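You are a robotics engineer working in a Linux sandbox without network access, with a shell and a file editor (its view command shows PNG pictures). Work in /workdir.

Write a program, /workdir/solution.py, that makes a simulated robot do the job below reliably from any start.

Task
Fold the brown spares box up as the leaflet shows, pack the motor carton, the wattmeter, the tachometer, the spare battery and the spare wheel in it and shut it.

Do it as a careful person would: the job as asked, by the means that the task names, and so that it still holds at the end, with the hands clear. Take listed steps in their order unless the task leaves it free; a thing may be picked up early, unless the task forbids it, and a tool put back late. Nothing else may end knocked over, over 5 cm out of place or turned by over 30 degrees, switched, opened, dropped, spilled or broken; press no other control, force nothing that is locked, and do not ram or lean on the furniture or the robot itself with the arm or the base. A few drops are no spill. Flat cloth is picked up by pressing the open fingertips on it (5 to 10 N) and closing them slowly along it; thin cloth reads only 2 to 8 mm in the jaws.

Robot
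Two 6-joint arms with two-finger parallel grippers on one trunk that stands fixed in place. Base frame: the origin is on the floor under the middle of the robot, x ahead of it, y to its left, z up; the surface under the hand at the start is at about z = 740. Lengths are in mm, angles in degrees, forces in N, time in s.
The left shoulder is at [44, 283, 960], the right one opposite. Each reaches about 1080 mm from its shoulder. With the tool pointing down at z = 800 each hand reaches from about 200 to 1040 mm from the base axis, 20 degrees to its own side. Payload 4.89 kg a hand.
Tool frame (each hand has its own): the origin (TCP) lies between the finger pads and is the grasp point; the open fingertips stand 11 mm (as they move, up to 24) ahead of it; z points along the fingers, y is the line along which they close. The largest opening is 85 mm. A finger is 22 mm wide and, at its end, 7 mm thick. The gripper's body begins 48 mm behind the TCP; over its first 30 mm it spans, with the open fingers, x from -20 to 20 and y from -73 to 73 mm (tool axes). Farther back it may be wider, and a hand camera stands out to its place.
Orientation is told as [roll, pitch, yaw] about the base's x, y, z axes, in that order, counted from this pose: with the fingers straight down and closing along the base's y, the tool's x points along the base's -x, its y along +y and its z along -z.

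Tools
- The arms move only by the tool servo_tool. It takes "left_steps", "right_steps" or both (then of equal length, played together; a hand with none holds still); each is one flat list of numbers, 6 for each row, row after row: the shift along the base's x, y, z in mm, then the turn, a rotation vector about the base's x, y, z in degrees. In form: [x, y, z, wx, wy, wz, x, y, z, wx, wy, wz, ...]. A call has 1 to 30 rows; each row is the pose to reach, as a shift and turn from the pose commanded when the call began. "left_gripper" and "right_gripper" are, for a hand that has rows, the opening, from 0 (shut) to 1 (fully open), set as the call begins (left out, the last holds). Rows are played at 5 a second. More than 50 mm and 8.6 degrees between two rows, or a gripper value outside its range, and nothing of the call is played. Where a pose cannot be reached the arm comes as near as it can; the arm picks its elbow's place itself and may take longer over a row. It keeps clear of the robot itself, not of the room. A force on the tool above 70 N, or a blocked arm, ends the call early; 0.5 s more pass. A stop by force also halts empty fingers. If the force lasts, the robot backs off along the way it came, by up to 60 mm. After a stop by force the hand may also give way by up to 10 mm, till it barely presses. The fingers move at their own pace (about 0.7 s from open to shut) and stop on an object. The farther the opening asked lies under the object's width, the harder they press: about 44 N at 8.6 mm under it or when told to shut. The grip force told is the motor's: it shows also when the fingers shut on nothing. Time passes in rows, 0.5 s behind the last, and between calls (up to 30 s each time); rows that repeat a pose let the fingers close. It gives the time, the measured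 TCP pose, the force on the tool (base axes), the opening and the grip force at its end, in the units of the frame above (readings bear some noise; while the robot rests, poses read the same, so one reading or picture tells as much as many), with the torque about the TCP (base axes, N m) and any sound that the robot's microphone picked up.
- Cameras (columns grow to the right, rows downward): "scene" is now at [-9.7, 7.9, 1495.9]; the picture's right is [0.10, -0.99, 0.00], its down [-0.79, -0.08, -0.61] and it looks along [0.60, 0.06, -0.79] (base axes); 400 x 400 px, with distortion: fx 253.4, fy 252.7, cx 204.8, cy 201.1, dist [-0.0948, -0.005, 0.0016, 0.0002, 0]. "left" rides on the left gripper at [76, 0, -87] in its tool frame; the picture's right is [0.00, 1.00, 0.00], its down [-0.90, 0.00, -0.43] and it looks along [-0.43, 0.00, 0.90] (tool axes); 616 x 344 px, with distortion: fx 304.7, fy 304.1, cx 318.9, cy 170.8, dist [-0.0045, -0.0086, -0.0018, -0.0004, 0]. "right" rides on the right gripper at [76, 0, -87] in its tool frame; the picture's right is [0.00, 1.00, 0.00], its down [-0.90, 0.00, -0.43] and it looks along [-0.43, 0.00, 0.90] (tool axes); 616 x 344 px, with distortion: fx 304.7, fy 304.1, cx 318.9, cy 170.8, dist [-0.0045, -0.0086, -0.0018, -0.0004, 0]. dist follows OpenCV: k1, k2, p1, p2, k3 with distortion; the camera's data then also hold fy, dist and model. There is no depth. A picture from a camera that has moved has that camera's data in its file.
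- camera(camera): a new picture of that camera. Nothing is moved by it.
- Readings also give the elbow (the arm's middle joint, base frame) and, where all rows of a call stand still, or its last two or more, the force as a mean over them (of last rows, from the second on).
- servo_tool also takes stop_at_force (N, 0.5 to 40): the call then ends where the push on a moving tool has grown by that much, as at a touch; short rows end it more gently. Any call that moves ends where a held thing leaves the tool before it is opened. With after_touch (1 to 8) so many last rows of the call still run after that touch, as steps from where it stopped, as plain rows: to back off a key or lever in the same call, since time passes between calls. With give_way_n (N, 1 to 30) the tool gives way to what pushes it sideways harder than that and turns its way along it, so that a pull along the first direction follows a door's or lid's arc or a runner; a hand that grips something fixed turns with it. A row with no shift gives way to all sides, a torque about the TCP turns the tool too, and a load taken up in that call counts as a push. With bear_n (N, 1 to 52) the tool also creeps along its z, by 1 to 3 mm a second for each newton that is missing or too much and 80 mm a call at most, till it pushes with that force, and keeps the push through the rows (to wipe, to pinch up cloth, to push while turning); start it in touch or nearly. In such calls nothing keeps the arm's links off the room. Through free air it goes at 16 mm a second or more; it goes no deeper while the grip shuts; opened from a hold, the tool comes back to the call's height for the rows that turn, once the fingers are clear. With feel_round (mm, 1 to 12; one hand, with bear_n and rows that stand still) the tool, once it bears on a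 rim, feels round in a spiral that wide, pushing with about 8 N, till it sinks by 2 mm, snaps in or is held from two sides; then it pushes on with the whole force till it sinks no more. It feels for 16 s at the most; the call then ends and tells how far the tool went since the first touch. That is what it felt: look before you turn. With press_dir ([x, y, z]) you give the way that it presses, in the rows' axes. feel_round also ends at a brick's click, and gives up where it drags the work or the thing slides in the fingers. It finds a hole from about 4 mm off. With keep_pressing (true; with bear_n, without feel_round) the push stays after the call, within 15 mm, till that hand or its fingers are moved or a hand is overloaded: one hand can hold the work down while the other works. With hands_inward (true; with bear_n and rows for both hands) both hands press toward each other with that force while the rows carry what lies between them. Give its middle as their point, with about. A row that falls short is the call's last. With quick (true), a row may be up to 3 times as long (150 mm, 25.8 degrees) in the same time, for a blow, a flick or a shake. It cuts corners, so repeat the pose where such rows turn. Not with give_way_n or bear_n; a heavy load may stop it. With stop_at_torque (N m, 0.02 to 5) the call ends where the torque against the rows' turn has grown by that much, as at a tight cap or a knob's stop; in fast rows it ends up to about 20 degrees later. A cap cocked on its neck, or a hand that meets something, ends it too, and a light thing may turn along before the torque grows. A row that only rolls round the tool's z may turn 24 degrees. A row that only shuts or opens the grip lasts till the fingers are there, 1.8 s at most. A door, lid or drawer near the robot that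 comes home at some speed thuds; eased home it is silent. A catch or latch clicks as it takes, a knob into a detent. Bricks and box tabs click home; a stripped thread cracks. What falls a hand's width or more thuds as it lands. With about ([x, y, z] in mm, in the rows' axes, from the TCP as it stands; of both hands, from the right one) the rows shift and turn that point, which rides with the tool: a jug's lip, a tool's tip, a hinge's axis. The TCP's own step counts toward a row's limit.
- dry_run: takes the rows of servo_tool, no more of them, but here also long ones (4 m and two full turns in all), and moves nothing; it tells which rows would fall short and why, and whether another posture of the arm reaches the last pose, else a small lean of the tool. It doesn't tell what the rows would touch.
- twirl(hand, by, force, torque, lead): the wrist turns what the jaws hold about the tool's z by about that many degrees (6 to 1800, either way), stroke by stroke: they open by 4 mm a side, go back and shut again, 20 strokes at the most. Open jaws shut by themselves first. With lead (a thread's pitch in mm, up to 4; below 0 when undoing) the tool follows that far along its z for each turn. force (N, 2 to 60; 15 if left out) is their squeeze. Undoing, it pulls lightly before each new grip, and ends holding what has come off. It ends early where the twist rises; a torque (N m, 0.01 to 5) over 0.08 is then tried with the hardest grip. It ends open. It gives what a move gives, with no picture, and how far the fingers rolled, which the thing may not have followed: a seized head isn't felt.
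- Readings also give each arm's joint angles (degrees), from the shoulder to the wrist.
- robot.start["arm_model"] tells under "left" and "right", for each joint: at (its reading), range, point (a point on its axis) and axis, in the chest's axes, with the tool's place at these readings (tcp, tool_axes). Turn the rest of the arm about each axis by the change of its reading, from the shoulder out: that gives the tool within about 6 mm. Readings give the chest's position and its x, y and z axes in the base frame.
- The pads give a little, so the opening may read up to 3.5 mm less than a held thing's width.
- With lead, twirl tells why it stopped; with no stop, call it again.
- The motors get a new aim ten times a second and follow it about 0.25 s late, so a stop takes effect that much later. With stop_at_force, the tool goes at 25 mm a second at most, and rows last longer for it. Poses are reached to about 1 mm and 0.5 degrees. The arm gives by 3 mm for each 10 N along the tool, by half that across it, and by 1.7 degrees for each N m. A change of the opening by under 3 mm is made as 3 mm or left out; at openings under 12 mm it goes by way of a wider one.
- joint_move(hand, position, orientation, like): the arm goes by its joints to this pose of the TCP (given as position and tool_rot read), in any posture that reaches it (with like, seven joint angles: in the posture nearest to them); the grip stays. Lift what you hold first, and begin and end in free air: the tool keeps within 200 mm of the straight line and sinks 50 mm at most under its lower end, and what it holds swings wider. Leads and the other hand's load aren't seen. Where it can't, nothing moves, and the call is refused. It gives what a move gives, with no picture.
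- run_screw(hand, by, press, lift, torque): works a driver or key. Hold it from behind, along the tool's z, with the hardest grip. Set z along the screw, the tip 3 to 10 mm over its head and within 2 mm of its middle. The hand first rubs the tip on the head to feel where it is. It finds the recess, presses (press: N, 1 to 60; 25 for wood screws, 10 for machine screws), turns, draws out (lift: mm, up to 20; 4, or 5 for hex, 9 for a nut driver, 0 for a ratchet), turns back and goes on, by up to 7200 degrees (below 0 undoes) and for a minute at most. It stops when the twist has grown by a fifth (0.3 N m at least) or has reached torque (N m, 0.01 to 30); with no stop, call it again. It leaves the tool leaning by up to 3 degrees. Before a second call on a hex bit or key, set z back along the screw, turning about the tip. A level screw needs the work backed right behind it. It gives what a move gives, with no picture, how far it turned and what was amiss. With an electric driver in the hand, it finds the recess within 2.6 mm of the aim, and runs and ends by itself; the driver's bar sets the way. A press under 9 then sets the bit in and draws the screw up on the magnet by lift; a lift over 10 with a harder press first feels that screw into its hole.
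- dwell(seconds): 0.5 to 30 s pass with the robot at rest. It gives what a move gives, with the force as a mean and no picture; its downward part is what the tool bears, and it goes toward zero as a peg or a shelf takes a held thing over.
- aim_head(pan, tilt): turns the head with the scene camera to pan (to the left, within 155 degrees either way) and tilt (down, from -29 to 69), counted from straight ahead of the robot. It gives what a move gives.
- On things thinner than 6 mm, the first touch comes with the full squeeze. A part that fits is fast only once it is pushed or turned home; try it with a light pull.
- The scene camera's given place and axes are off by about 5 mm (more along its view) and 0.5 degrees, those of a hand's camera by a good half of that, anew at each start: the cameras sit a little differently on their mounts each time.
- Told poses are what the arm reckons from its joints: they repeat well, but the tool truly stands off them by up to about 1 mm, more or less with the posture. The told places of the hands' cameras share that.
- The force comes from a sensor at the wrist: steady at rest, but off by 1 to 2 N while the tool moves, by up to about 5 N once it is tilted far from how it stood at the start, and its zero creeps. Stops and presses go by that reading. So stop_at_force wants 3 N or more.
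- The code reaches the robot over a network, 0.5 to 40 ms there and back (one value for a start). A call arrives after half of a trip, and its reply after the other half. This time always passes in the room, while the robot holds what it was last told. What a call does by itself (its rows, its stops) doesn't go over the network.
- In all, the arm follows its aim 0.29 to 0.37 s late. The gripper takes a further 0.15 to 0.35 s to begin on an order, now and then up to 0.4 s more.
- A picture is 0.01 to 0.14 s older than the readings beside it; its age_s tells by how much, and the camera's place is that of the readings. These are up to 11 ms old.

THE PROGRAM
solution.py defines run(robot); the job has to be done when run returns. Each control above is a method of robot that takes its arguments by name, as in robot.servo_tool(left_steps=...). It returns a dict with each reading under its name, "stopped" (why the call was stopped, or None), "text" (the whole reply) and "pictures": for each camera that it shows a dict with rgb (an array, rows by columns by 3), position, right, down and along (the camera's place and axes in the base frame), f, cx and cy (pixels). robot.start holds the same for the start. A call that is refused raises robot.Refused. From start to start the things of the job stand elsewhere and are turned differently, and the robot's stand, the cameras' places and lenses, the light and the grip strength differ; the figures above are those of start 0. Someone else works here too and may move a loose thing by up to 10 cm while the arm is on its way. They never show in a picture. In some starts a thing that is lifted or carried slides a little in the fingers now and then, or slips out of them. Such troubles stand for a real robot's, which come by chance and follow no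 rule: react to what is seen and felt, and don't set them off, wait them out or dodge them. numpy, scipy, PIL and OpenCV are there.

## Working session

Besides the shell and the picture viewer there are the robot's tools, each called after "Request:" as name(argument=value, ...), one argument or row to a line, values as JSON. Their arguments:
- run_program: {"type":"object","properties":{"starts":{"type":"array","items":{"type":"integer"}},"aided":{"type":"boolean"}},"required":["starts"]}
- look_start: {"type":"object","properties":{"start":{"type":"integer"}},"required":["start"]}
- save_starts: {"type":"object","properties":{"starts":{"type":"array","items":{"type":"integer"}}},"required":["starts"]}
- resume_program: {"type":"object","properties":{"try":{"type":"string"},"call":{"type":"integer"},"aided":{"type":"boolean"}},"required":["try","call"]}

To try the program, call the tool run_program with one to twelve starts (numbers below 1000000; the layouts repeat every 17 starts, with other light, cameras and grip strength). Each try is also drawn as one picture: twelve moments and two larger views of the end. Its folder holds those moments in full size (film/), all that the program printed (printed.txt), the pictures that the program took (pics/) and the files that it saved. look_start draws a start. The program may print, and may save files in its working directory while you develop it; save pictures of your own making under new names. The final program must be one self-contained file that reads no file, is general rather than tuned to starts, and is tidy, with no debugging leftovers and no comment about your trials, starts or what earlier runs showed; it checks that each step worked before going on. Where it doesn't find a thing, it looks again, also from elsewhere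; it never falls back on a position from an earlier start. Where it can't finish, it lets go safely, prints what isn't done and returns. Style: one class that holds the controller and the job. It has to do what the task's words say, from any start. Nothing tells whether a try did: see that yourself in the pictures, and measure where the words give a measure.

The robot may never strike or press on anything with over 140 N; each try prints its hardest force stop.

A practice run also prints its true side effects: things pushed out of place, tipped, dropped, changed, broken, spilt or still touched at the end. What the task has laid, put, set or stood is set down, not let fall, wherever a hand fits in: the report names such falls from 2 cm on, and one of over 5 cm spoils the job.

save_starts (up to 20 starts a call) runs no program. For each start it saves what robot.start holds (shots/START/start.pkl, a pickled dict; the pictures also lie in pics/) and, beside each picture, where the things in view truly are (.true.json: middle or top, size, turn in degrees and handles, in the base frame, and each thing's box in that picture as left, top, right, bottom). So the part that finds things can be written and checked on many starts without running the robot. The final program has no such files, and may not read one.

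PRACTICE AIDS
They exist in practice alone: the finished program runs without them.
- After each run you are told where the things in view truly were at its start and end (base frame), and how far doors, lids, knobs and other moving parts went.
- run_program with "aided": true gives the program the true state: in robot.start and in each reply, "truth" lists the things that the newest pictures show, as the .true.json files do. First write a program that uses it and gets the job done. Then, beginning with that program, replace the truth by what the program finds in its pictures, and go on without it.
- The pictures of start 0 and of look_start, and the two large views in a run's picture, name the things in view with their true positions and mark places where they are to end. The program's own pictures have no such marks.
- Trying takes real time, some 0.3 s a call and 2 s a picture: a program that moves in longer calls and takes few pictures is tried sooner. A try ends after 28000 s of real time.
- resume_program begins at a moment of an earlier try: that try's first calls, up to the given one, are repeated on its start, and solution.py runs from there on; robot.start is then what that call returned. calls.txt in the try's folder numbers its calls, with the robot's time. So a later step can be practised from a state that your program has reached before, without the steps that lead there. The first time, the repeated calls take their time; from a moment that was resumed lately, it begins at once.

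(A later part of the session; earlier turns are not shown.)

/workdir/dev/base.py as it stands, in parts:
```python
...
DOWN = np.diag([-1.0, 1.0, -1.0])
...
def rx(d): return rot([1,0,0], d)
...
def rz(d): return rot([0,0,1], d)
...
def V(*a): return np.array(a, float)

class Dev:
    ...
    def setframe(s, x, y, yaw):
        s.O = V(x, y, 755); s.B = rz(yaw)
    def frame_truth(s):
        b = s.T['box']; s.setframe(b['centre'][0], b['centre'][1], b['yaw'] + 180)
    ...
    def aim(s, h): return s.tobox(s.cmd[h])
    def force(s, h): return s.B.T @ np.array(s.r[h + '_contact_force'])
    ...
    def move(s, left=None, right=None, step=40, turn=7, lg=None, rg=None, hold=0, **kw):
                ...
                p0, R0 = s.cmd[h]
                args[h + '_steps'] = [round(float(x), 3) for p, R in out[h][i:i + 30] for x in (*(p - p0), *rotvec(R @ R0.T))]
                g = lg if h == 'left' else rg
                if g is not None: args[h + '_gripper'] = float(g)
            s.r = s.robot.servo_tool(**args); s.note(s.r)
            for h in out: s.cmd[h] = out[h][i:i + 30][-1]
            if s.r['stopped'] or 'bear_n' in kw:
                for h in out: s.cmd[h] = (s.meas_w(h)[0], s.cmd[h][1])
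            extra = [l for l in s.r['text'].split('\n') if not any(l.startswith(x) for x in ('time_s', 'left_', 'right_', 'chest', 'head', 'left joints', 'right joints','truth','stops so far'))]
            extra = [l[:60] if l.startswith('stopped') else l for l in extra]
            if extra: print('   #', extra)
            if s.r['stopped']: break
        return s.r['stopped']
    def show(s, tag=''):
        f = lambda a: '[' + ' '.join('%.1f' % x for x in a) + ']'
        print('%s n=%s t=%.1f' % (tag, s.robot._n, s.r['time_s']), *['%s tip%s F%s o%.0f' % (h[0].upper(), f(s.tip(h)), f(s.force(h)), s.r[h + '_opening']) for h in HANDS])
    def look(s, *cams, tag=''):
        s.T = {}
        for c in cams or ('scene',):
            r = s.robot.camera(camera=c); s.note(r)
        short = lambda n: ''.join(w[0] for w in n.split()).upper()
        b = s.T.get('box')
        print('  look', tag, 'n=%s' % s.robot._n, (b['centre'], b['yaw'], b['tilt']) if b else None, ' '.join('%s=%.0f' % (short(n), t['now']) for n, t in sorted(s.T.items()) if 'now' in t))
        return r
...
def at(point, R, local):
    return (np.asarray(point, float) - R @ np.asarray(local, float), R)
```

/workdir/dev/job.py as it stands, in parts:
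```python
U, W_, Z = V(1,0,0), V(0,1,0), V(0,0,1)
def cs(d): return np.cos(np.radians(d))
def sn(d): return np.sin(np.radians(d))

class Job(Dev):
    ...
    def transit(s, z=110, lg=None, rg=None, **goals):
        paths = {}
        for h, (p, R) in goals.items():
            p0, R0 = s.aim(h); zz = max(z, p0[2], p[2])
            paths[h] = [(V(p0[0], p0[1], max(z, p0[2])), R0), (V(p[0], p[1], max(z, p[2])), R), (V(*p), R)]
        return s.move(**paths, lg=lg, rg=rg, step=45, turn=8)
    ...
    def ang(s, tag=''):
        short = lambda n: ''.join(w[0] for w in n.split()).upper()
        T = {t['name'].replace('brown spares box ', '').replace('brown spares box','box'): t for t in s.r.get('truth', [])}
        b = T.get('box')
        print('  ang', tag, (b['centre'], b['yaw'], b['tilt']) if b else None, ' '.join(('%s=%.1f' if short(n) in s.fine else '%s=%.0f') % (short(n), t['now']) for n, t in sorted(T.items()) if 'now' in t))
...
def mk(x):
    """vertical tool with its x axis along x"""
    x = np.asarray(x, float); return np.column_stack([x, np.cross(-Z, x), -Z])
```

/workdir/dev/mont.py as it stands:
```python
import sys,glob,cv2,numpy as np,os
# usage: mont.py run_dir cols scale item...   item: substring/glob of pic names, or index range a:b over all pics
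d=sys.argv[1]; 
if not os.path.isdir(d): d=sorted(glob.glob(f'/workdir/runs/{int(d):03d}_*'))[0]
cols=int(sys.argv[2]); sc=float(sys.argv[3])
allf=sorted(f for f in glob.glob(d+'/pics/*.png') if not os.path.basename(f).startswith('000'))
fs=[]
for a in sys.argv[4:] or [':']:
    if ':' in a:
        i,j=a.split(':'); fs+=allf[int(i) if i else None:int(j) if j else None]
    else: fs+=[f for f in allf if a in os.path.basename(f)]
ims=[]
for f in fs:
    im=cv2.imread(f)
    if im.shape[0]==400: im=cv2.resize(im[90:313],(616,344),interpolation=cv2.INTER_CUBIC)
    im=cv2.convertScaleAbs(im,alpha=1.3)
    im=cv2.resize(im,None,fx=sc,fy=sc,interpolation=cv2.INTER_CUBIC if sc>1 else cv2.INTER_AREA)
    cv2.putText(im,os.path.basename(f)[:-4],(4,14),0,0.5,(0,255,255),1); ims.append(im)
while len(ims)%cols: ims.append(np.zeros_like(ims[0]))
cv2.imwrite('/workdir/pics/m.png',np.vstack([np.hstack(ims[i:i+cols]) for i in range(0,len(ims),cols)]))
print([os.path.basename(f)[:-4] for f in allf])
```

View /workdir/pics/m.png

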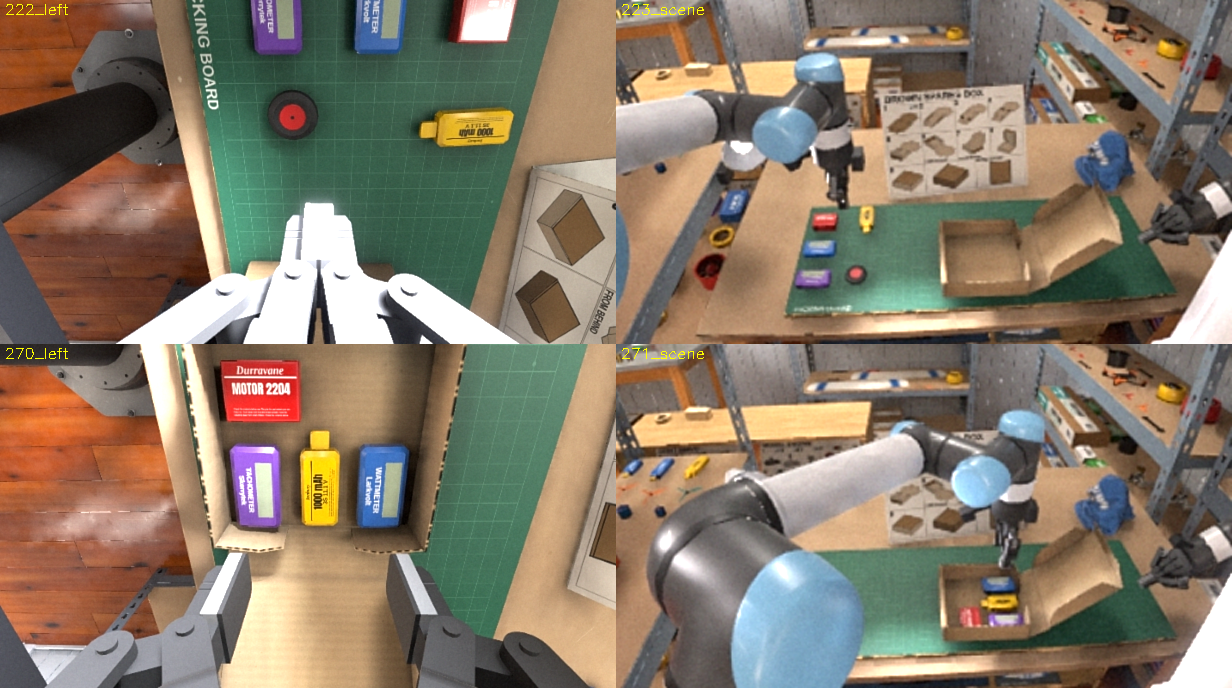

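```bash
cd /workdir && sed -i "s/'stops so far')/'stops so far','hardest press')/" dev/base.py; grep -v "hardest press of base, trunk or arm so far: 50 N'\]$" runs/036_start1/printed.txt | cut -c1-150 | grep -E "weight|set|meter|carton|wheel|batt"; grep -h -A12 "spare wheel" shots/1/pics/000_left.true.json | head -40; sed -n 214,225p runs/036_start1/calls.txt
python3 - <<'EOF'
import cv2
im=cv2.imread('/workdir/runs/036_start1/pics/222_left.png')
cv2.imwrite('/workdir/pics/m.png',cv2.resize(im[60:180,240:540],None,fx=4,fy=4,interpolation=cv2.INTER_CUBIC))
EOF
```

```text
motor carton n=17 t=400.4 L tip[143.5 396.4 4.1] F[-0.5 -0.2 -0.2] o45 R tip[0.1 -380.5 59.6] F[-1.5 -0.8 -0.2] o0
  weight [ 1.10157771 -0.08078712 -1.        ]
set n=20 t=407.2 L tip[-46.4 32.6 16.3] F[0.6 -0.1 0.9] o45 R tip[0.1 -380.5 59.6] F[-2.3 -0.7 -0.3] o0
wattmeter n=25 t=417.3 L tip[52.9 396.0 4.2] F[-0.5 -0.0 -0.2] o42 R tip[0.1 -380.6 59.6] F[-2.1 -0.6 -0.2] o0
  weight [ 1.00333818 -0.18251713 -1.6       ]
set n=28 t=424.7 L tip[34.9 -49.1 7.4] F[0.5 -0.9 -0.4] o42 R tip[0.2 -380.4 59.6] F[-2.7 -0.4 -0.6] o0
tachometer n=33 t=434.8 L tip[-37.0 395.8 3.9] F[0.9 -0.2 -0.2] o42 R tip[0.2 -380.4 59.6] F[-1.3 -0.3 -0.2] o0
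  weight [-1.49453582 -0.32613292 -1.6       ]
set n=36 t=442.1 L tip[-34.8 -49.0 7.5] F[0.0 -0.2 -0.1] o42 R tip[0.2 -380.4 59.6] F[-1.9 -1.1 -0.6] o0
spare battery n=43 t=458.1 L tip[147.4 286.9 4.3] F[-1.0 -0.4 -0.6] o34 R tip[0.2 -380.4 59.6] F[-2.3 -0.6 -0.2] o0
  weight [ 0.60165386 -0.08951333 -1.7       ]
set n=46 t=465.8 L tip[0.2 -42.7 7.2] F[0.1 -0.8 -0.5] o34 R tip[0.3 -380.3 59.5] F[-2.1 -0.4 0.0] o0
spare wheel n=51 t=475.3 L tip[-25.8 297.9 5.7] F[1.5 -0.6 3.8] o40 R tip[0.3 -380.2 59.5] F[-1.8 -0.5 -0.4] o0
  weight [-0.59816338 -0.11045621 -1.1       ]
set n=54 t=481.0 L tip[30.7 44.9 3.7] F[0.2 -0.5 -0.6] o0 R tip[0.4 -380.0 59.5] F[-2.0 -0.4 -0.7] o0
motor carton [-45.5865281   33.20946335  14.        ] 0.0
wattmeter [ 57.86393895 -48.99759759  13.        ] -89.0
tachometer [-57.15345081 -49.00492894  13.        ] -91.0
spare battery [  0.73300107 -41.9936032   14.        ] 90.0
spare wheel [-24.54697146 317.61997134   8.        ] -109.0
{"time_s": 0.0, "things": [{"name": "brown spares box", "centre": [640.0, -114.0, 756.0], "size": [183.0, 193.0, 3.0], "yaw": 179.0, "tilt": 0, "foot_top_z": [755.0, 758.0], "box": [-6, 190, 77, 299]}, {"name": "motor carton", "centre": [733.0, 239.0, 766.0], "size": [60.0, 45.0, 23.0], "yaw": -91.0, "tilt": 0, "foot_top_z": [755.0, 778.0], "box": [224, 289, 270, 323]}, {"name": "brown spares box inside", "top": [640.0, -115.0, 758.0], "size": [156.0, 156.0], "yaw": 179.0}, {"name": "wattmeter", "centre": [643.0, 240.0, 765.0], "size": [78.0, 42.0, 21.0], "yaw": -91.0, "tilt": 0, "foot_top_z": [755.0, 776.0], "box": [213, 241, 272, 273]}, {"name": "tachometer", "centre": [553.0, 240.0, 765.0], "size": [78.0, 42.0, 21.0], "yaw": -91.0, "tilt": 0, "foot_top_z": [755.0, 776.0], "box": [198, 180, 268, 217]}, {"name": "spare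 battery", "centre": [736.0, 128.0, 766.0], "size": [88.0, 34.0, 22.0], "yaw": -178.0, "tilt": 0, "foot_top_z": [755.0, 777.0]}, {"name": "spare wheel", "centre": [562.0, 142.0, 763.0], "size": [52.0, 52.0, 17.0], "yaw": -91.0, "tilt": 0, "foot_top_z": [755.0, 772.0], "box": [132, 184, 177, 223]}, {"name": "brown spares box right side", "centre": [522.0, -113.0, 756.0], "moves": "turns", "axis": [0.01, 1.0, 0.0], "pivot": [548.0, -113.0, 756.0], "now": 0.0, "shut_open": [90.0, 0.0], "box": [-7, 151, 27, 192]}, {"name": "brown spares box right back ear", "centre": [521.0, -235.0, 756.0], "handles": [[525.0, -258.0, 756.0]], "moves": "turns", "axis": [-1.0, 0.01, 0.0], "pivot": [520.0, -206.0, 756.0], "now": 0.0, "shut_open": [90.0, 0.0]}, {"name": "packing board", "centre": [635.0, -155.0, 747.0], "size": [900.0, 340.0, 15.0], "yaw": -91.0, "tilt": 0, "foot_top_z": [740.0, 755.0], "box": [-7, 122, 289, 332]}, {"name": "brown spares box back wall", "centre": [639.0, -237.0, 756.0], "moves": "turns", "axis": [-1.0, 0.01, 0.0], "pivot": [639.0, -210.0, 756.0], "now": -0.0, "shut_open": [90.0, 0.0]}, {"name": "brown spares box right front ear", "centre": [523.0, 10.0, 756.0], "handles": [[527.0, 32.0, 756.0]], "moves": "turns", "axis": [1.0, -0.01, 0.0], "pivot": [522.0, -19.0, 756.0], "now": -0.0, "shut_open": [90.0, 0.0], "box": [9, 152, 73, 190]}, {"name": "brown spares box front wall", "centre": [641.0, 10.0, 756.0], "moves": "turns", "axis": [1.0, -0.01, 0.0], "pivot": [641.0, -17.0, 756.0], "now": -0.0, "shut_open": [90.0, 0.0], "box": [28, 190, 113, 300]}, {"name": "brown spares box right lid wing", "centre": [530.0, -358.0, 756.0], "handles": [[514.0, -370.0, 756.0]], "moves": "turns", "axis": [0.01, 1.0, 0.0], "pivot": [551.0, -354.0, 756.0], "now": 0.0, "shut_open":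 [90.0, 0.0]}, {"name": "brown spares box wall top", "centre": [641.0, 39.0, 756.0], "moves": "turns", "axis": [1.0, -0.01, 0.0], "pivot": [641.0, 36.0, 756.0], "now": -0.0, "shut_open": [90.0, 0.0], "box": [72, 193, 116, 298]}, {"name": "brown spares box left side", "centre": [758.0, -115.0, 756.0], "moves": "turns", "axis": [-0.01, -1.0, 0.0], "pivot": [731.0, -115.0, 756.0], "now": 0.0, "shut_open": [90.0, 0.0], "box": [-4, 296, 84, 322]}]}
214 468.5 s servo_tool
215 471.9 s servo_tool
216 473.2 s servo_tool
217 475.3 s servo_tool
218 476.5 s servo_tool
219 478.9 s servo_tool
220 481.0 s servo_tool
221 483.2 s servo_tool
222 484.5 s servo_tool
223 486.2 s servo_tool
224 486.2 s camera
225 486.2 s camera
```

View /workdir/pics/m.png

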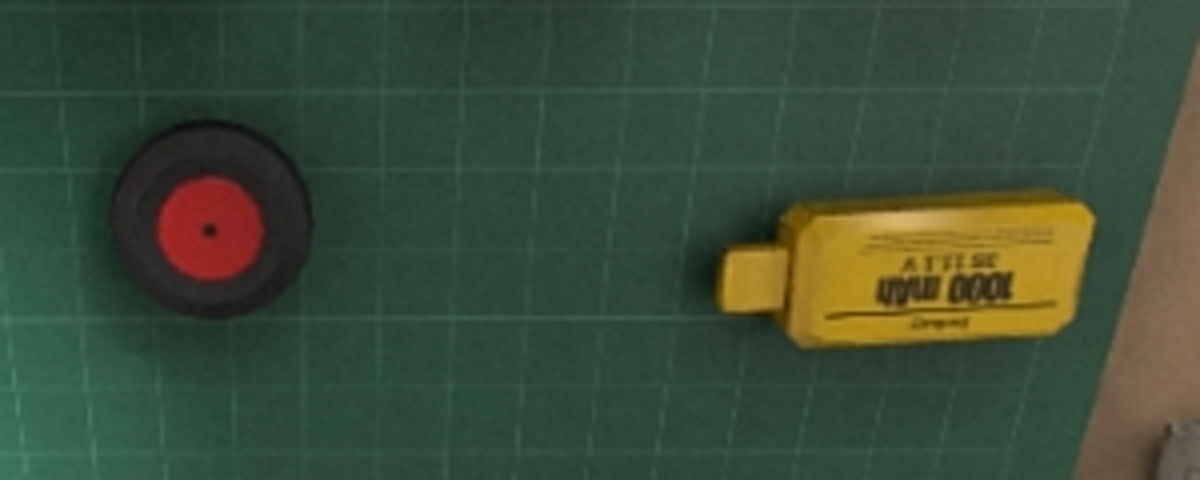

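```bash
cd /workdir
cat > dev/e17.py <<'EOF'
def run(robot):
    s = Job(robot); s.setframe(586,-155,-1.7)
    R=mk(W_)
    s.transit(left=(V(-25,300,170),R)); s.look('left')
    p=s.B.T@(np.array(s.T['spare wheel']['centre'])-s.O); print(p)
    s.transit(z=95,left=(V(p[0],p[1],3),R),lg=68/85)
    for w in (54,50,46,42):
        s.move(left=[s.aim('left')],lg=w/85,hold=3); print(w,s.r['left_opening'],s.r['left_grasp_force'],s.force('left').round(1))
    s.look('left')
    s.move(left=[(V(p[0],p[1],95),R)],hold=4); print(s.r['left_opening'],s.r['left_grasp_force'])
    s.look('left')
    s.transit(z=95,left=(V(30,45,6),R)); s.show('over')
    s.move(left=[s.aim('left')],lg=59/85,hold=2)
    s.move(left=[(V(30,45,95),R)]); s.look('left')
    # closing
    C=V(-11,0,0)
    s.transit(left=at(V(0,100,18),rx(-32)@R,C),lg=0); s.show('stop')
    R0=mk(W_); Cr=V(11,0,0); H=V(0,-96.5,0); L=237
    def P(a,t,ov,r=L): return at(H-W_*r*cs(a)+Z*r*sn(a), rx(t)@R0, Cr-V(0,0,ov))
    s.move(right=[P(a,t,30) for a,t in ((20,50),(35,50),(50,50),(60,48),(70,45),(80,45),(90,45),(100,45))],step=25); s.show('up'); s.ang()
    G=V(0,-96.5,55)
    def Q(th,t=45,r=150): return at(G+W_*(r*cs(th)-1.5*sn(th))+Z*(r*sn(th)+1.5*cs(th)), rx(t)@R0, Cr*(1 if th>t else -1))
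    s.move(right=[Q(th) for th in (70,60,50,40,30,20)],step=12,hold=2); s.show('20'); s.ang()
    s.look('left','scene')
    s.move(left=[at(V(0,120,60),rx(-20)@R,C),at(V(0,115,59),rx(-8)@R,C),at(V(0,84,59),rx(-8)@R,C)],step=8,hold=2); s.show('tuck'); s.ang()
    s.look('scene')
    for th in (15,12,9):
        s.move(right=[Q(th)],step=5,hold=1); s.show('th%d'%th); s.ang()
    s.move(left=[at(V(0,125,62),rx(-20)@R,C)],step=15); s.show('out'); s.ang()
    for th in (4,0,-1.5):
        s.move(right=[Q(th)],step=5,hold=1); s.show('th%d'%th); s.ang()
    s.move(right=[s.aim('right')],hold=25); s.show('held'); s.ang()
    s.move(right=[Q(20)],step=5,hold=1); s.look('scene')
    s.move(right=[s.aim('right')],hold=25); s.look('scene')
    robot.dwell(seconds=20); s.look('scene')
EOF
cat dev/base.py dev/job.py dev/e17.py > solution.py
```

```text
(no output)
```

Request:
resume_program(
  try="036_start1",
  call=225,
  aided=true,
)

```text
start 1: the program ran to its end; ended at 567 s after 35 calls; force stops 0; side effects: none; picture: runs/037_start1/film.png
truly, at the start (base frame, mm): brown spares box middle [640.0, -114.0, 756.0], turned 179.0 degrees; motor carton middle [733.0, 239.0, 766.0], turned -91.0 degrees; brown spares box inside top [640.0, -115.0, 758.0], turned 179.0 degrees; wattmeter middle [643.0, 240.0, 765.0], turned -91.0 degrees; tachometer middle [553.0, 240.0, 765.0], turned -91.0 degrees; spare battery middle [736.0, 128.0, 766.0], turned -178.0 degrees; spare wheel middle [562.0, 142.0, 763.0], turned -91.0 degrees; brown spares box right side middle [522.0, -113.0, 756.0], turned to 0.0 degrees (shut 90.0, open 0.0); brown spares box right back ear middle [521.0, -235.0, 756.0], turned to 0.0 degrees (shut 90.0, open 0.0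); packing board middle [635.0, -155.0, 747.0], turned -91.0 degrees; brown spares box back wall middle [639.0, -237.0, 756.0], turned to -0.0 degrees (shut 90.0, open 0.0); brown spares box right front ear middle [523.0, 10.0, 756.0], turned to -0.0 degrees (shut 90.0, open 0.0); brown spares box front wall middle [641.0, 10.0, 756.0], turned to -0.0 degrees (shut 90.0, open 0.0); brown spares box right lid wing middle [530.0, -358.0, 756.0], turned to 0.0 degrees (shut 90.0, open 0.0); brown spares box wall top middle [641.0, 39.0, 756.0], turned to -0.0 degrees (shut 90.0, open 0.0); brown spares box left side middle [758.0, -115.0, 756.0], turned to 0.0 degrees (shut 90.0, open 0.0)
truly, at the end (base frame, mm): brown spares box middle [585.0, -155.0, 756.0], turned 178.0 degrees; brown spares box inside top [585.0, -156.0, 758.0], turned 178.0 degrees; brown spares box wall top middle [588.0, -61.0, 810.0], turned to 86.4 degrees (shut 90.0, open 0.0); brown spares box front wall middle [588.0, -58.0, 783.0], turned to 89.5 degrees (shut 90.0, open 0.0); brown spares box inner wall middle [588.0, -65.0, 784.0], turned to 92.8 degrees (shut 90.0, open 0.0); brown spares box lid flap middle [588.0, -69.0, 784.0], turned to 86.5 degrees (shut 90.0, open 0.0); brown spares box lid middle [585.0, -162.0, 808.0], turned to 93.3 degrees (shut 90.0, open 0.0); brown spares box left lid wing middle [670.0, -161.0, 787.0], turned to 94.3 degrees (shut 90.0, open 0.0); brown spares box right lid wing middle [499.0, -156.0, 787.0], turned to 91.7 degrees (shut 90.0, open 0.0); brown spares box left side middle [677.0, -158.0, 783.0], turned to 89.5 degrees (shut 90.0, open 0.0); brown spares box right side middle [493.0, -152.0, 783.0], turned to 89.5 degrees (shut 90.0,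 open 0.0); packing board middle [636.0, -156.0, 747.0], turned -91.0 degrees; brown spares box back wall middle [582.0, -252.0, 783.0], turned to 87.7 degrees (shut 90.0, open 0.0); spares box leaflet middle [954.0, -128.0, 873.0], turned -84.0 degrees
truly, parts that move: brown spares box right side turns from 90 (shut) to 0 (open) degrees: 0 at the start, 0 to 89.5 on the way, 89.5 at the end; brown spares box right back ear turns from 90 (shut) to 0 (open) degrees: 0 at the start, 0 to 90.1 on the way, 89.6 at the end; brown spares box back wall turns from 90 (shut) to 0 (open) degrees: -0 at the start, -0 to 90.5 on the way, 87.7 at the end; brown spares box right front ear turns from 90 (shut) to 0 (open) degrees: -0 at the start, -0 to -0 on the way, -0 at the end; brown spares box front wall turns from 90 (shut) to 0 (open) degrees: -0 at the start, -0 to 89.5 on the way, 89.5 at the end; brown spares box right lid wing turns from 90 (shut) to 0 (open) degrees: 0 at the start, 0 to 91.8 on the way, 91.7 at the end; brown spares box wall top turns from 90 (shut) to 0 (open) degrees: -0 at the start, -0 to 86.6 on the way, 86.4 at the end; brown spares box left side turns from 90 (shut) to 0 (open) degrees: 0 at the start, 0 to 89.5 on the way, 89.5 at the end
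BE=90 LLW=94 LS=89 L=69 LF=66 RBE=90 RLW=92 RS=89 WT=86
tuck n=21 t=522.0 L tip[0.6 95.3 57.1] F[-0.5 2.5 -0.7] o0 R tip[0.1 51.0 116.3] F[-1.6 -1.7 1.4] o0
  ang  ([585.0, -155.0, 756.0], 178.0, 0) BW=90 FW=89.5 LBE=90 LLW=94 LS=89.0 L=69 LF=96 RBE=90 RLW=92 RS=89.0 WT=86.4
  look  n=22 ([585.0, -155.0, 756.0], 178.0, 0) BW=90 FW=90 LBE=90 LLW=94 LS=89 L=69 LF=96 RBE=90 RLW=92 RS=89 WT=86
th15 n=23 t=523.5 L tip[0.8 95.3 57.5] F[-0.6 1.2 -0.5] o0 R tip[0.1 55.4 103.5] F[-1.6 -1.3 1.1] o0
  ang  ([585.0, -155.0, 756.0], 178.0, 0) BW=90 FW=89.5 LBE=90 LLW=94 LS=89.0 L=74 LF=101 RBE=90 RLW=92 RS=89.0 WT=86.4
th12 n=24 t=524.7 L tip[0.7 95.3 57.3] F[-0.4 1.3 -0.4] o0 R tip[0.2 57.3 95.5] F[-1.9 -1.5 1.3] o0
  ang  ([585.0, -155.0, 756.0], 178.0, 0) BW=90 FW=89.5 LBE=90 LLW=94 LS=89.0 L=78 LF=100 RBE=90 RLW=92 RS=89.0 WT=86.4
th9 n=25 t=526.0 L tip[0.7 95.3 57.2] F[-0.6 1.5 0.0] o0 R tip[0.4 59.1 88.4] F[-1.5 -0.8 2.0] o0
  ang  ([585.0, -155.0, 756.0], 178.0, 0) BW=89 FW=89.5 LBE=90 LLW=94 LS=89.0 L=82 LF=98 RBE=90 RLW=92 RS=89.0 WT=86.4
out n=26 t=527.2 L tip[-0.1 134.8 59.5] F[0.5 -0.9 -1.0] o0 R tip[0.4 59.2 88.1] F[-1.9 -0.7 1.0] o0
  ang  ([585.0, -155.0, 756.0], 178.0, 0) BW=88 FW=89.5 LBE=90 LLW=94 LS=89.0 L=82 LF=93 RBE=90 RLW=92 RS=89.0 WT=86.4
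th4 n=27 t=528.7 L tip[0.1 135.5 59.1] F[0.1 -0.8 -1.2] o0 R tip[0.4 60.8 75.4] F[-1.5 -0.8 0.5] o0
  ang  ([585.0, -155.0, 756.0], 178.0, 0) BW=88 FW=89.5 LBE=90 LLW=94 LS=89.0 L=88 LF=91 RBE=90 RLW=92 RS=89.0 WT=86.4
th0 n=28 t=530.2 L tip[0.1 135.5 59.0] F[0.2 -1.0 -1.4] o0 R tip[0.6 61.1 65.1] F[-1.3 -0.1 1.0] o0
  ang  ([585.0, -155.0, 756.0], 178.0, 0) BW=88 FW=89.5 LBE=90 LLW=94 LS=89.2 L=92 LF=88 RBE=90 RLW=92 RS=89.2 WT=86.4
th-1 n=29 t=531.2 L tip[0.1 135.5 59.1] F[0.3 -0.9 -1.4] o0 R tip[0.5 61.0 60.9] F[-2.6 -0.2 1.8] o0
  ang  ([585.0, -155.0, 756.0], 178.0, 0) BW=88 FW=89.5 LBE=90 LLW=94 LS=89.4 L=93 LF=87 RBE=90 RLW=92 RS=89.4 WT=86.4
held n=30 t=537.1 L tip[0.1 135.5 59.0] F[0.0 -1.1 -1.4] o0 R tip[0.5 61.0 60.7] F[-2.6 -0.4 1.1] o0
  ang  ([585.0, -155.0, 756.0], 178.0, 0) BW=88 FW=89.5 LBE=90 LLW=94 LS=89.5 L=93 LF=86 RBE=90 RLW=92 RS=89.5 WT=86.4
  look  n=32 ([585.0, -155.0, 756.0], 178.0, 0) BW=88 FW=90 LBE=90 LLW=94 LS=90 L=93 LF=86 RBE=90 RLW=92 RS=90 WT=86
  look  n=34 ([585.0, -155.0, 756.0], 178.0, 0) BW=88 FW=90 LBE=90 LLW=94 LS=90 L=93 LF=86 RBE=90 RLW=92 RS=90 WT=86
  look  n=36 ([585.0, -155.0, 756.0], 178.0, 0) BW=88 FW=90 LBE=90 LLW=94 LS=90 L=93 LF=86 RBE=90 RLW=92 RS=90 WT=86
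```

```bash
cd /workdir && cut -c1-150 runs/037_start1/printed.txt | head -24; tail -1 runs/037_start1/calls.txt; python3 dev/mont.py 37 2 1.0 -8:
```

```text
  look  n=3 ([585.0, -155.0, 756.0], 178.0, 0) BW=37 FW=90 IW=93 LBE=85 LLW=95 L=7 LF=66 RLW=92 WT=86
[28.71114731 43.87106131 11.        ]
54 54.0 0.0 [-0.1 -0.9  0.4]
50 52.1 1.9 [-0.3 -0.9  0.3]
46 52.1 12.5 [-0.2 -0.7  0.8]
42 52.1 22.6 [-0.4 -0.9  0.6]
  look  n=9 ([585.0, -155.0, 756.0], 178.0, 0) BW=37 FW=90 IW=93 LBE=85 LS=89 RBE=85 RS=89 WT=86
52.1 23.2
  look  n=11 ([585.0, -155.0, 756.0], 178.0, 0) FW=90 IW=93 LBE=85 LS=89 LF=66 RBE=85 RS=89 WT=86
over n=12 t=503.9 L tip[30.3 44.9 6.1] F[0.5 0.4 -0.2] o52 R tip[2.9 -381.0 59.4] F[-2.0 -0.6 -0.3] o0
  look  n=15 ([585.0, -155.0, 756.0], 178.0, 0) FW=90 IW=93 LBE=85 LS=89 LF=66 RBE=85 RS=89 WT=86
stop n=16 t=509.2 L tip[0.1 108.9 12.3] F[-0.8 -1.1 0.4] o0 R tip[2.8 -381.2 59.4] F[-2.6 -1.0 -0.5] o0
up n=17 t=513.8 L tip[0.1 109.2 12.5] F[-0.6 -1.0 0.3] o0 R tip[0.2 -42.1 204.4] F[-1.7 -1.4 -0.6] o0
  ang  ([585.0, -155.0, 756.0], 178.0, 0) FW=89.5 IW=92.8 LLW=95 LS=89.0 L=21 LF=66 RLW=92 WT=86.4
20 n=18 t=518.3 L tip[0.2 109.2 12.5] F[-0.8 -1.0 0.3] o0 R tip[-0.1 51.4 115.8] F[-1.8 -0.9 0.3] o0
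  ang  ([585.0, -155.0, 756.0], 178.0, 0) FW=89.5 IW=92.8 LLW=94 LS=89.0 L=69 LF=66 RLW=92 WT=86.4
  look  n=20 ([585.0, -155.0, 756.0], 178.0, 0) BW=90 FW=90 LBE=90 LLW=94 LS=89 L=69 LF=66 RBE=90 RLW=92 RS=89 WT=86
tuck n=21 t=522.0 L tip[0.6 95.3 57.1] F[-0.5 2.5 -0.7] o0 R tip[0.1 51.0 116.3] F[-1.6 -1.7 1.4] o0
  ang  ([585.0, -155.0, 756.0], 178.0, 0) BW=90 FW=89.5 LBE=90 LLW=94 LS=89.0 L=69 LF=96 RBE=90 RLW=92 RS=89.0 WT=86.4
  look  n=22 ([585.0, -155.0, 756.0], 178.0, 0) BW=90 FW=90 LBE=90 LLW=94 LS=89 L=69 LF=96 RBE=90 RLW=92 RS=89 WT=86
th15 n=23 t=523.5 L tip[0.8 95.3 57.5] F[-0.6 1.2 -0.5] o0 R tip[0.1 55.4 103.5] F[-1.6 -1.3 1.1] o0
  ang  ([585.0, -155.0, 756.0], 178.0, 0) BW=90 FW=89.5 LBE=90 LLW=94 LS=89.0 L=74 LF=101 RBE=90 RLW=92 RS=89.0 WT=86.4
th12 n=24 t=524.7 L tip[0.7 95.3 57.3] F[-0.4 1.3 -0.4] o0 R tip[0.2 57.3 95.5] F[-1.9 -1.5 1.3] o0
  ang  ([585.0, -155.0, 756.0], 178.0, 0) BW=90 FW=89.5 LBE=90 LLW=94 LS=89.0 L=78 LF=100 RBE=90 RLW=92 RS=89.0 WT=86.4
260 566.8 s camera
['274_scene', '276_left', '282_left', '284_left', '288_left', '293_left', '294_scene', '296_scene', '306_scene', '308_scene', '310_scene']
```

View /workdir/pics/m.png

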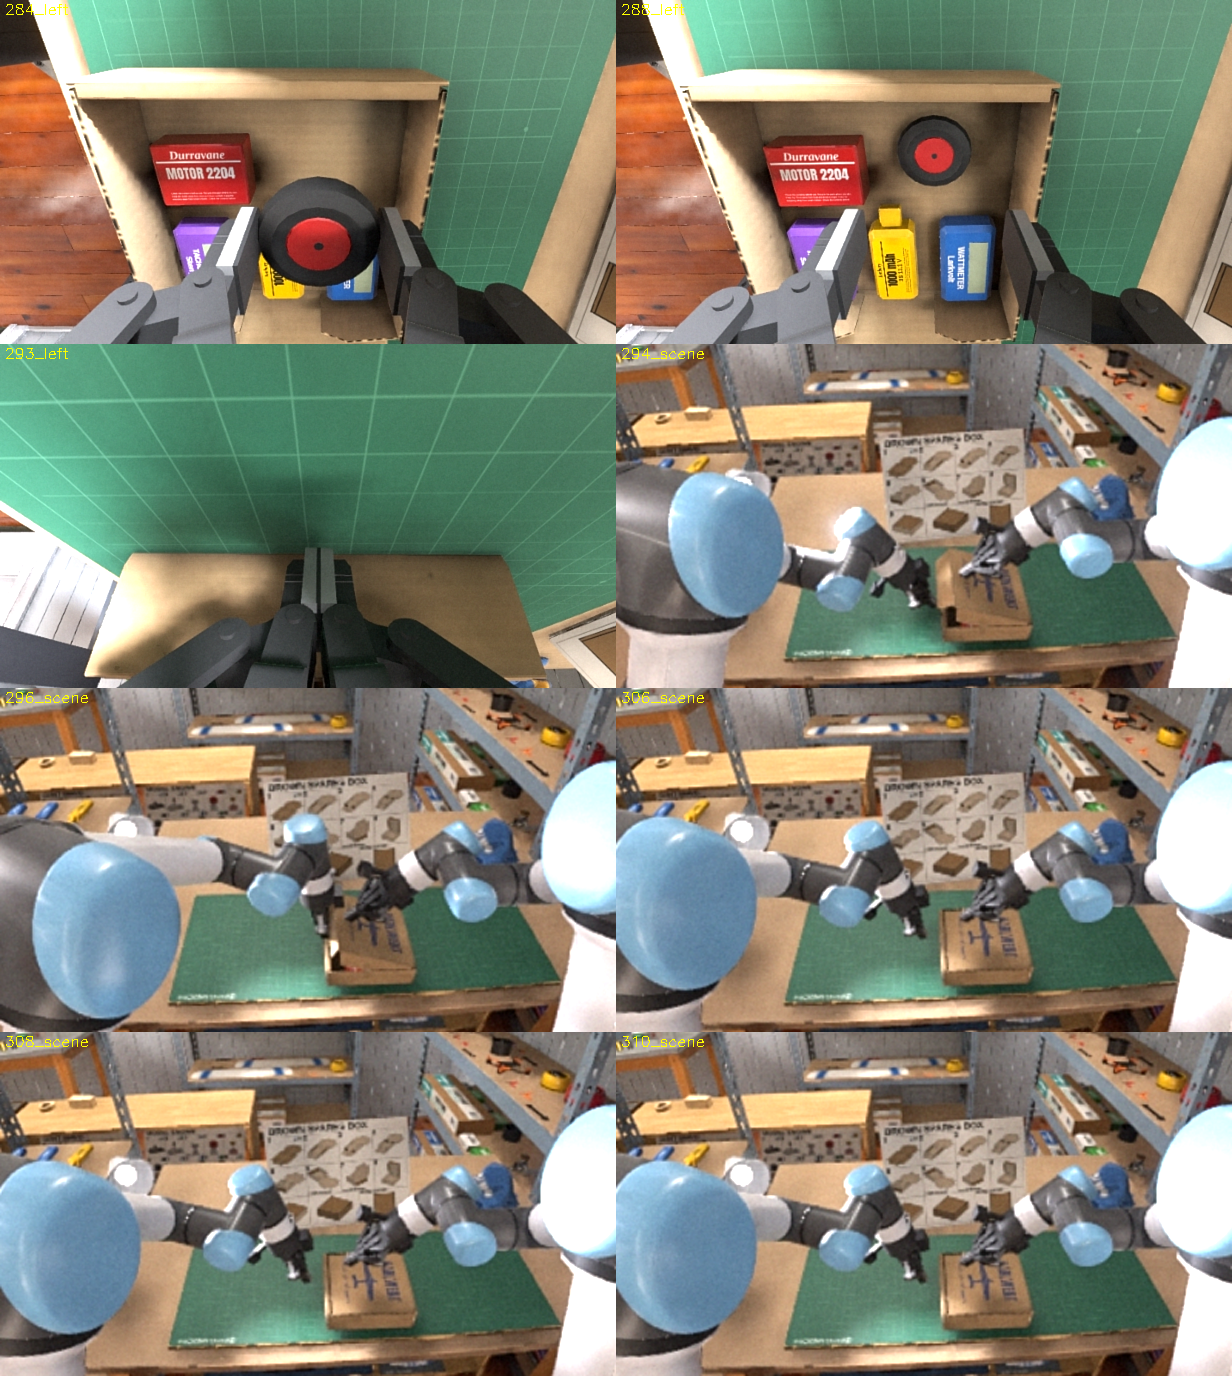

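```bash
cd /workdir
python3 - <<'EOF'
import pickle, json, glob, numpy as np
np.set_printoptions(precision=1,suppress=True,linewidth=200)
d=pickle.load(open('shots/1/start.pkl','rb'))
print(list(d.keys()))
for h in ('left','right'):
    print(h, json.dumps(d['arm_model'][h])[:1500])
print({k:(v if k!='rgb' else v.shape) for k,v in d['pictures']['left'].items()})
for k in range(17):
    T={}
    for f in glob.glob(f'shots/{k}/pics/*.true.json'):
        for t in json.load(open(f))['things']: T[t['name']]=t
    b=T['brown spares box']; a=np.radians(b['yaw']+180); B=np.array([[np.cos(a),-np.sin(a),0],[np.sin(a),np.cos(a),0],[0,0,1]])
    s=f"{k} {b['centre']} {b['size']} "
    for n,t in T.items():
        if not n.startswith('brown') and n not in('motor carton','wattmeter','tachometer','spare wheel') and 'centre' in t:
            p=B.T@(np.array(t['centre'])-np.array(b['centre'])); s+=f"| {n[-10:]} {p.round().astype(int)} {round((t.get('yaw',0)-b['yaw'])%180)} "+(str([int(x) for x in t.get('size',[])]) if k==1 else '')
    print(s)
EOF
```

```text
['stopped', 'text', 'time_s', 'left_position', 'left_tool_rot', 'left_contact_force', 'left_torque', 'left_opening', 'left_grasp_force', 'left_joint angles', 'left_elbow', 'right_position', 'right_tool_rot', 'right_contact_force', 'right_torque', 'right_opening', 'right_grasp_force', 'right_joint angles', 'right_elbow', 'chest position', 'chest axes', 'head pan, tilt', 'pictures', 'arm_model']
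left {"at": [-8.54, -13.46, 0.0, 124.16, 110.75, 89.85, -8.64], "range": [[-170.0, 170.0], [-95.0, 112.0], [0.0, 0.0], [2.0, 164.0], [-66.0, 273.0], [-170.0, 170.0], [-175.0, 175.0]], "point": [[60.0, 420.0, 0.0], [80.5, 283.5, 0.0], [80.5, 283.5, 0.0], [-36.8, 398.4, 413.3], [325.8, 452.9, 274.8], [344.7, 327.3, 274.8], [443.7, 341.9, 174.8]], "axis": [[0.0, 0.0, -1.0], [-0.1486, 0.9889, 0.0], [0.0, 0.0, 0.0], [-0.1486, 0.9889, 0.0], [0.1486, -0.9889, 0.0], [0.9889, 0.1486, 0.0007], [-0.0011, 0.0024, 1.0]], "slides": [false, false, false, false, false, false, false], "tcp": [443.9, 341.5, 32.8], "tool_axes": [[-1.0, 0.0017, -0.0011], [0.0017, 1.0, -0.0024], [0.0011, -0.0024, -1.0]]}
right {"at": [14.8, 7.71, 0.0, 99.91, 107.55, 89.97, 14.82], "range": [[-170.0, 170.0], [-95.0, 112.0], [0.0, 0.0], [2.0, 164.0], [-66.0, 273.0], [-170.0, 170.0], [-175.0, 175.0]], "point": [[60.0, -420.0, 0.0], [24.8, -286.6, 0.0], [24.8, -286.6, 0.0], [113.3, -398.7, 421.2], [474.5, -303.3, 302.5], [442.1, -180.5, 302.5], [538.7, -154.9, 202.4]], "axis": [[0.0, 0.0, 1.0], [-0.2554, 0.9668, 0.0], [0.0, 0.0, 0.0], [-0.2554, 0.9668, 0.0], [0.2554, -0.9668, 0.0], [-0.9668, -0.2554, 0.0011], [-0.0012, 0.0003, -1.0]], "slides": [false, false, false, false, false, false, false], "tcp": [538.5, -154.9, 60.4], "tool_axes": [[-1.0, 0.0004, 0.0012], [0.0004, 1.0, 0.0003], [-0.0012, 0.0003, -1.0]]}
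{'position': array([ 366.6,  341.9, 1079.2]), 'right': array([ 0.,  1., -0.]), 'down': array([ 0.9, -0. ,  0.4]), 'along': array([ 0.4, -0. , -0.9]), 'f': 304.7, 'cx': 318.9, 'cy': 170.8, 'fy': 304.1, 'dist': array([-0., -0., -0., -0.,  0.]), 'model': 'radial', 'age_s': 0.024, 'rgb': (344, 616, 3)}
0 [604.0, -151.0, 756.0] [183.0, 193.0, 3.0] | re battery [235 289  10] 170 | king board [29 -7 -9] 84 
1 [640.0, -114.0, 756.0] [183.0, 193.0, 3.0] | re battery [ 92 244  10] 3 [88, 34, 22]| king board [ -4 -41  -9] 90 [900, 340, 15]
2 [735.0, -49.0, 756.0] [183.0, 193.0, 3.0] | re battery [160 280  10] 118 | king board [ -5 -42  -9] 90 
3 [687.0, -125.0, 756.0] [183.0, 193.0, 3.0] | re battery [163 253  10] 55 | king board [ -5 -42  -9] 90 
4 [696.0, -43.0, 756.0] [183.0, 193.0, 3.0] | re battery [175 234   5] 80 | king board [ -5 -42  -9] 90 
5 [677.0, 57.0, 756.0] [183.0, 193.0, 3.0] | re battery [150 229  10] 148 | king board [ -6 -42  -9] 90 
6 [735.0, 26.0, 756.0] [183.0, 193.0, 3.0] | re battery [ 89 262  10] 76 | king board [ -5 -41  -9] 90 
7 [743.0, -117.0, 756.0] [183.0, 193.0, 3.0] | re battery [ 62 258  10] 0 | king board [ -5 -42  -9] 90 
8 [639.0, -103.0, 756.0] [183.0, 193.0, 3.0] | re battery [109 244  10] 161 | king board [ -5 -42  -9] 90 
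9 [685.0, -108.0, 756.0] [183.0, 193.0, 3.0] | re battery [156 249  10] 93 | king board [ -6 -42  -9] 90 
10 [639.0, -99.0, 756.0] [183.0, 193.0, 3.0] | re battery [ 66 258  10] 0 | king board [ -5 -42  -9] 90 
11 [744.0, -6.0, 756.0] [183.0, 193.0, 3.0] | re battery [ 72 256  10] 6 | king board [ -5 -42  -9] 90 
12 [685.0, -106.0, 756.0] [183.0, 193.0, 3.0] | re battery [114 283  10] 3 | king board [ -5 -42  -9] 90 
13 [784.0, -20.0, 756.0] [183.0, 193.0, 3.0] | re battery [151 261  10] 103 | king board [ -5 -41  -9] 90 
14 [628.0, -81.0, 756.0] [183.0, 193.0, 3.0] | re battery [192 255   1] 91 | king board [ -5 -42  -9] 90 | ox leaflet [309 -65 117] 87 
15 [688.0, -113.0, 756.0] [183.0, 193.0, 3.0] | re battery [159 250  10] 156 | king board [ -5 -42  -9] 90 
16 [470.0, -579.0, 756.0] [183.0, 193.0, 3.0] | re battery [146 209  10] 176 | king board [ -5 -42  -9] 90 
```

```bash
cd /workdir && python3 - <<'EOF'
import cv2,numpy as np
ims=[cv2.imread(f'shots/{k}/pics/000_scene.png') for k in (0,2,5,7,9,11,13,16)]
ims=[cv2.putText(i,str(k),(5,20),0,.7,(0,255,255),2) for i,k in zip(ims,(0,2,5,7,9,11,13,16))]
cv2.imwrite('pics/m.png',np.vstack([np.hstack(ims[:4]),np.hstack(ims[4:])]))
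EOF
```

```text
(no output)
```

View /workdir/pics/m.png

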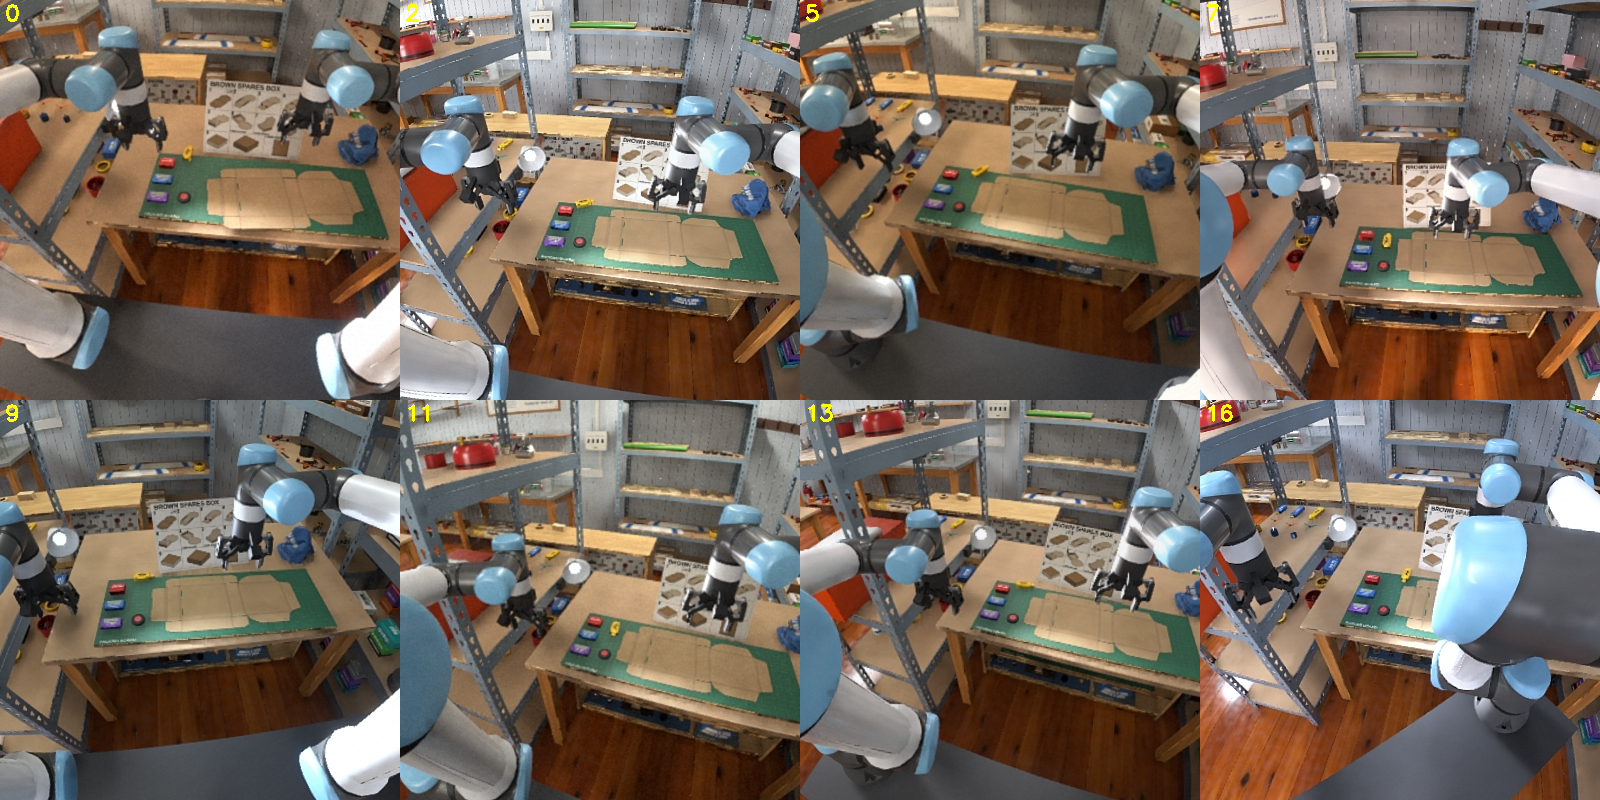

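```bash
cd /workdir && cat > dev/e18.py <<'EOF'
def run(robot):
    s = Job(robot); s.frame_truth()
    far = s.O[1] < -400
    if not far: s.transit(left=(V(-60,330,230),DOWN),lg=1)
    for p,y in (((-70,-90,230),0),((0,-230,190),90),((-70,-90,230),0),((0,20,190),-90),((-60,60,110),0),((-60,-260,110),0)):
        s.move(right=[(V(*p),rz(y)@DOWN)],rg=1,hold=1); s.look('right')
    h='right' if far else 'left'
    if not far: s.transit(right=(V(-60,-400,230),DOWN))
    for p,y in (((-40,60,190),0),((0,60,190),-90),((-20,300,200),0),((40,250,170),-90),((100,240,90),0),((0,320,70),-90)):
        s.move(**{h:[(V(*p),rz(y)@DOWN)],h[0]+'g':1},hold=1); s.look(h)
    s.look('scene')
EOF
cat dev/base.py dev/job.py dev/e18.py > solution.py
```

```text
(no output)
```

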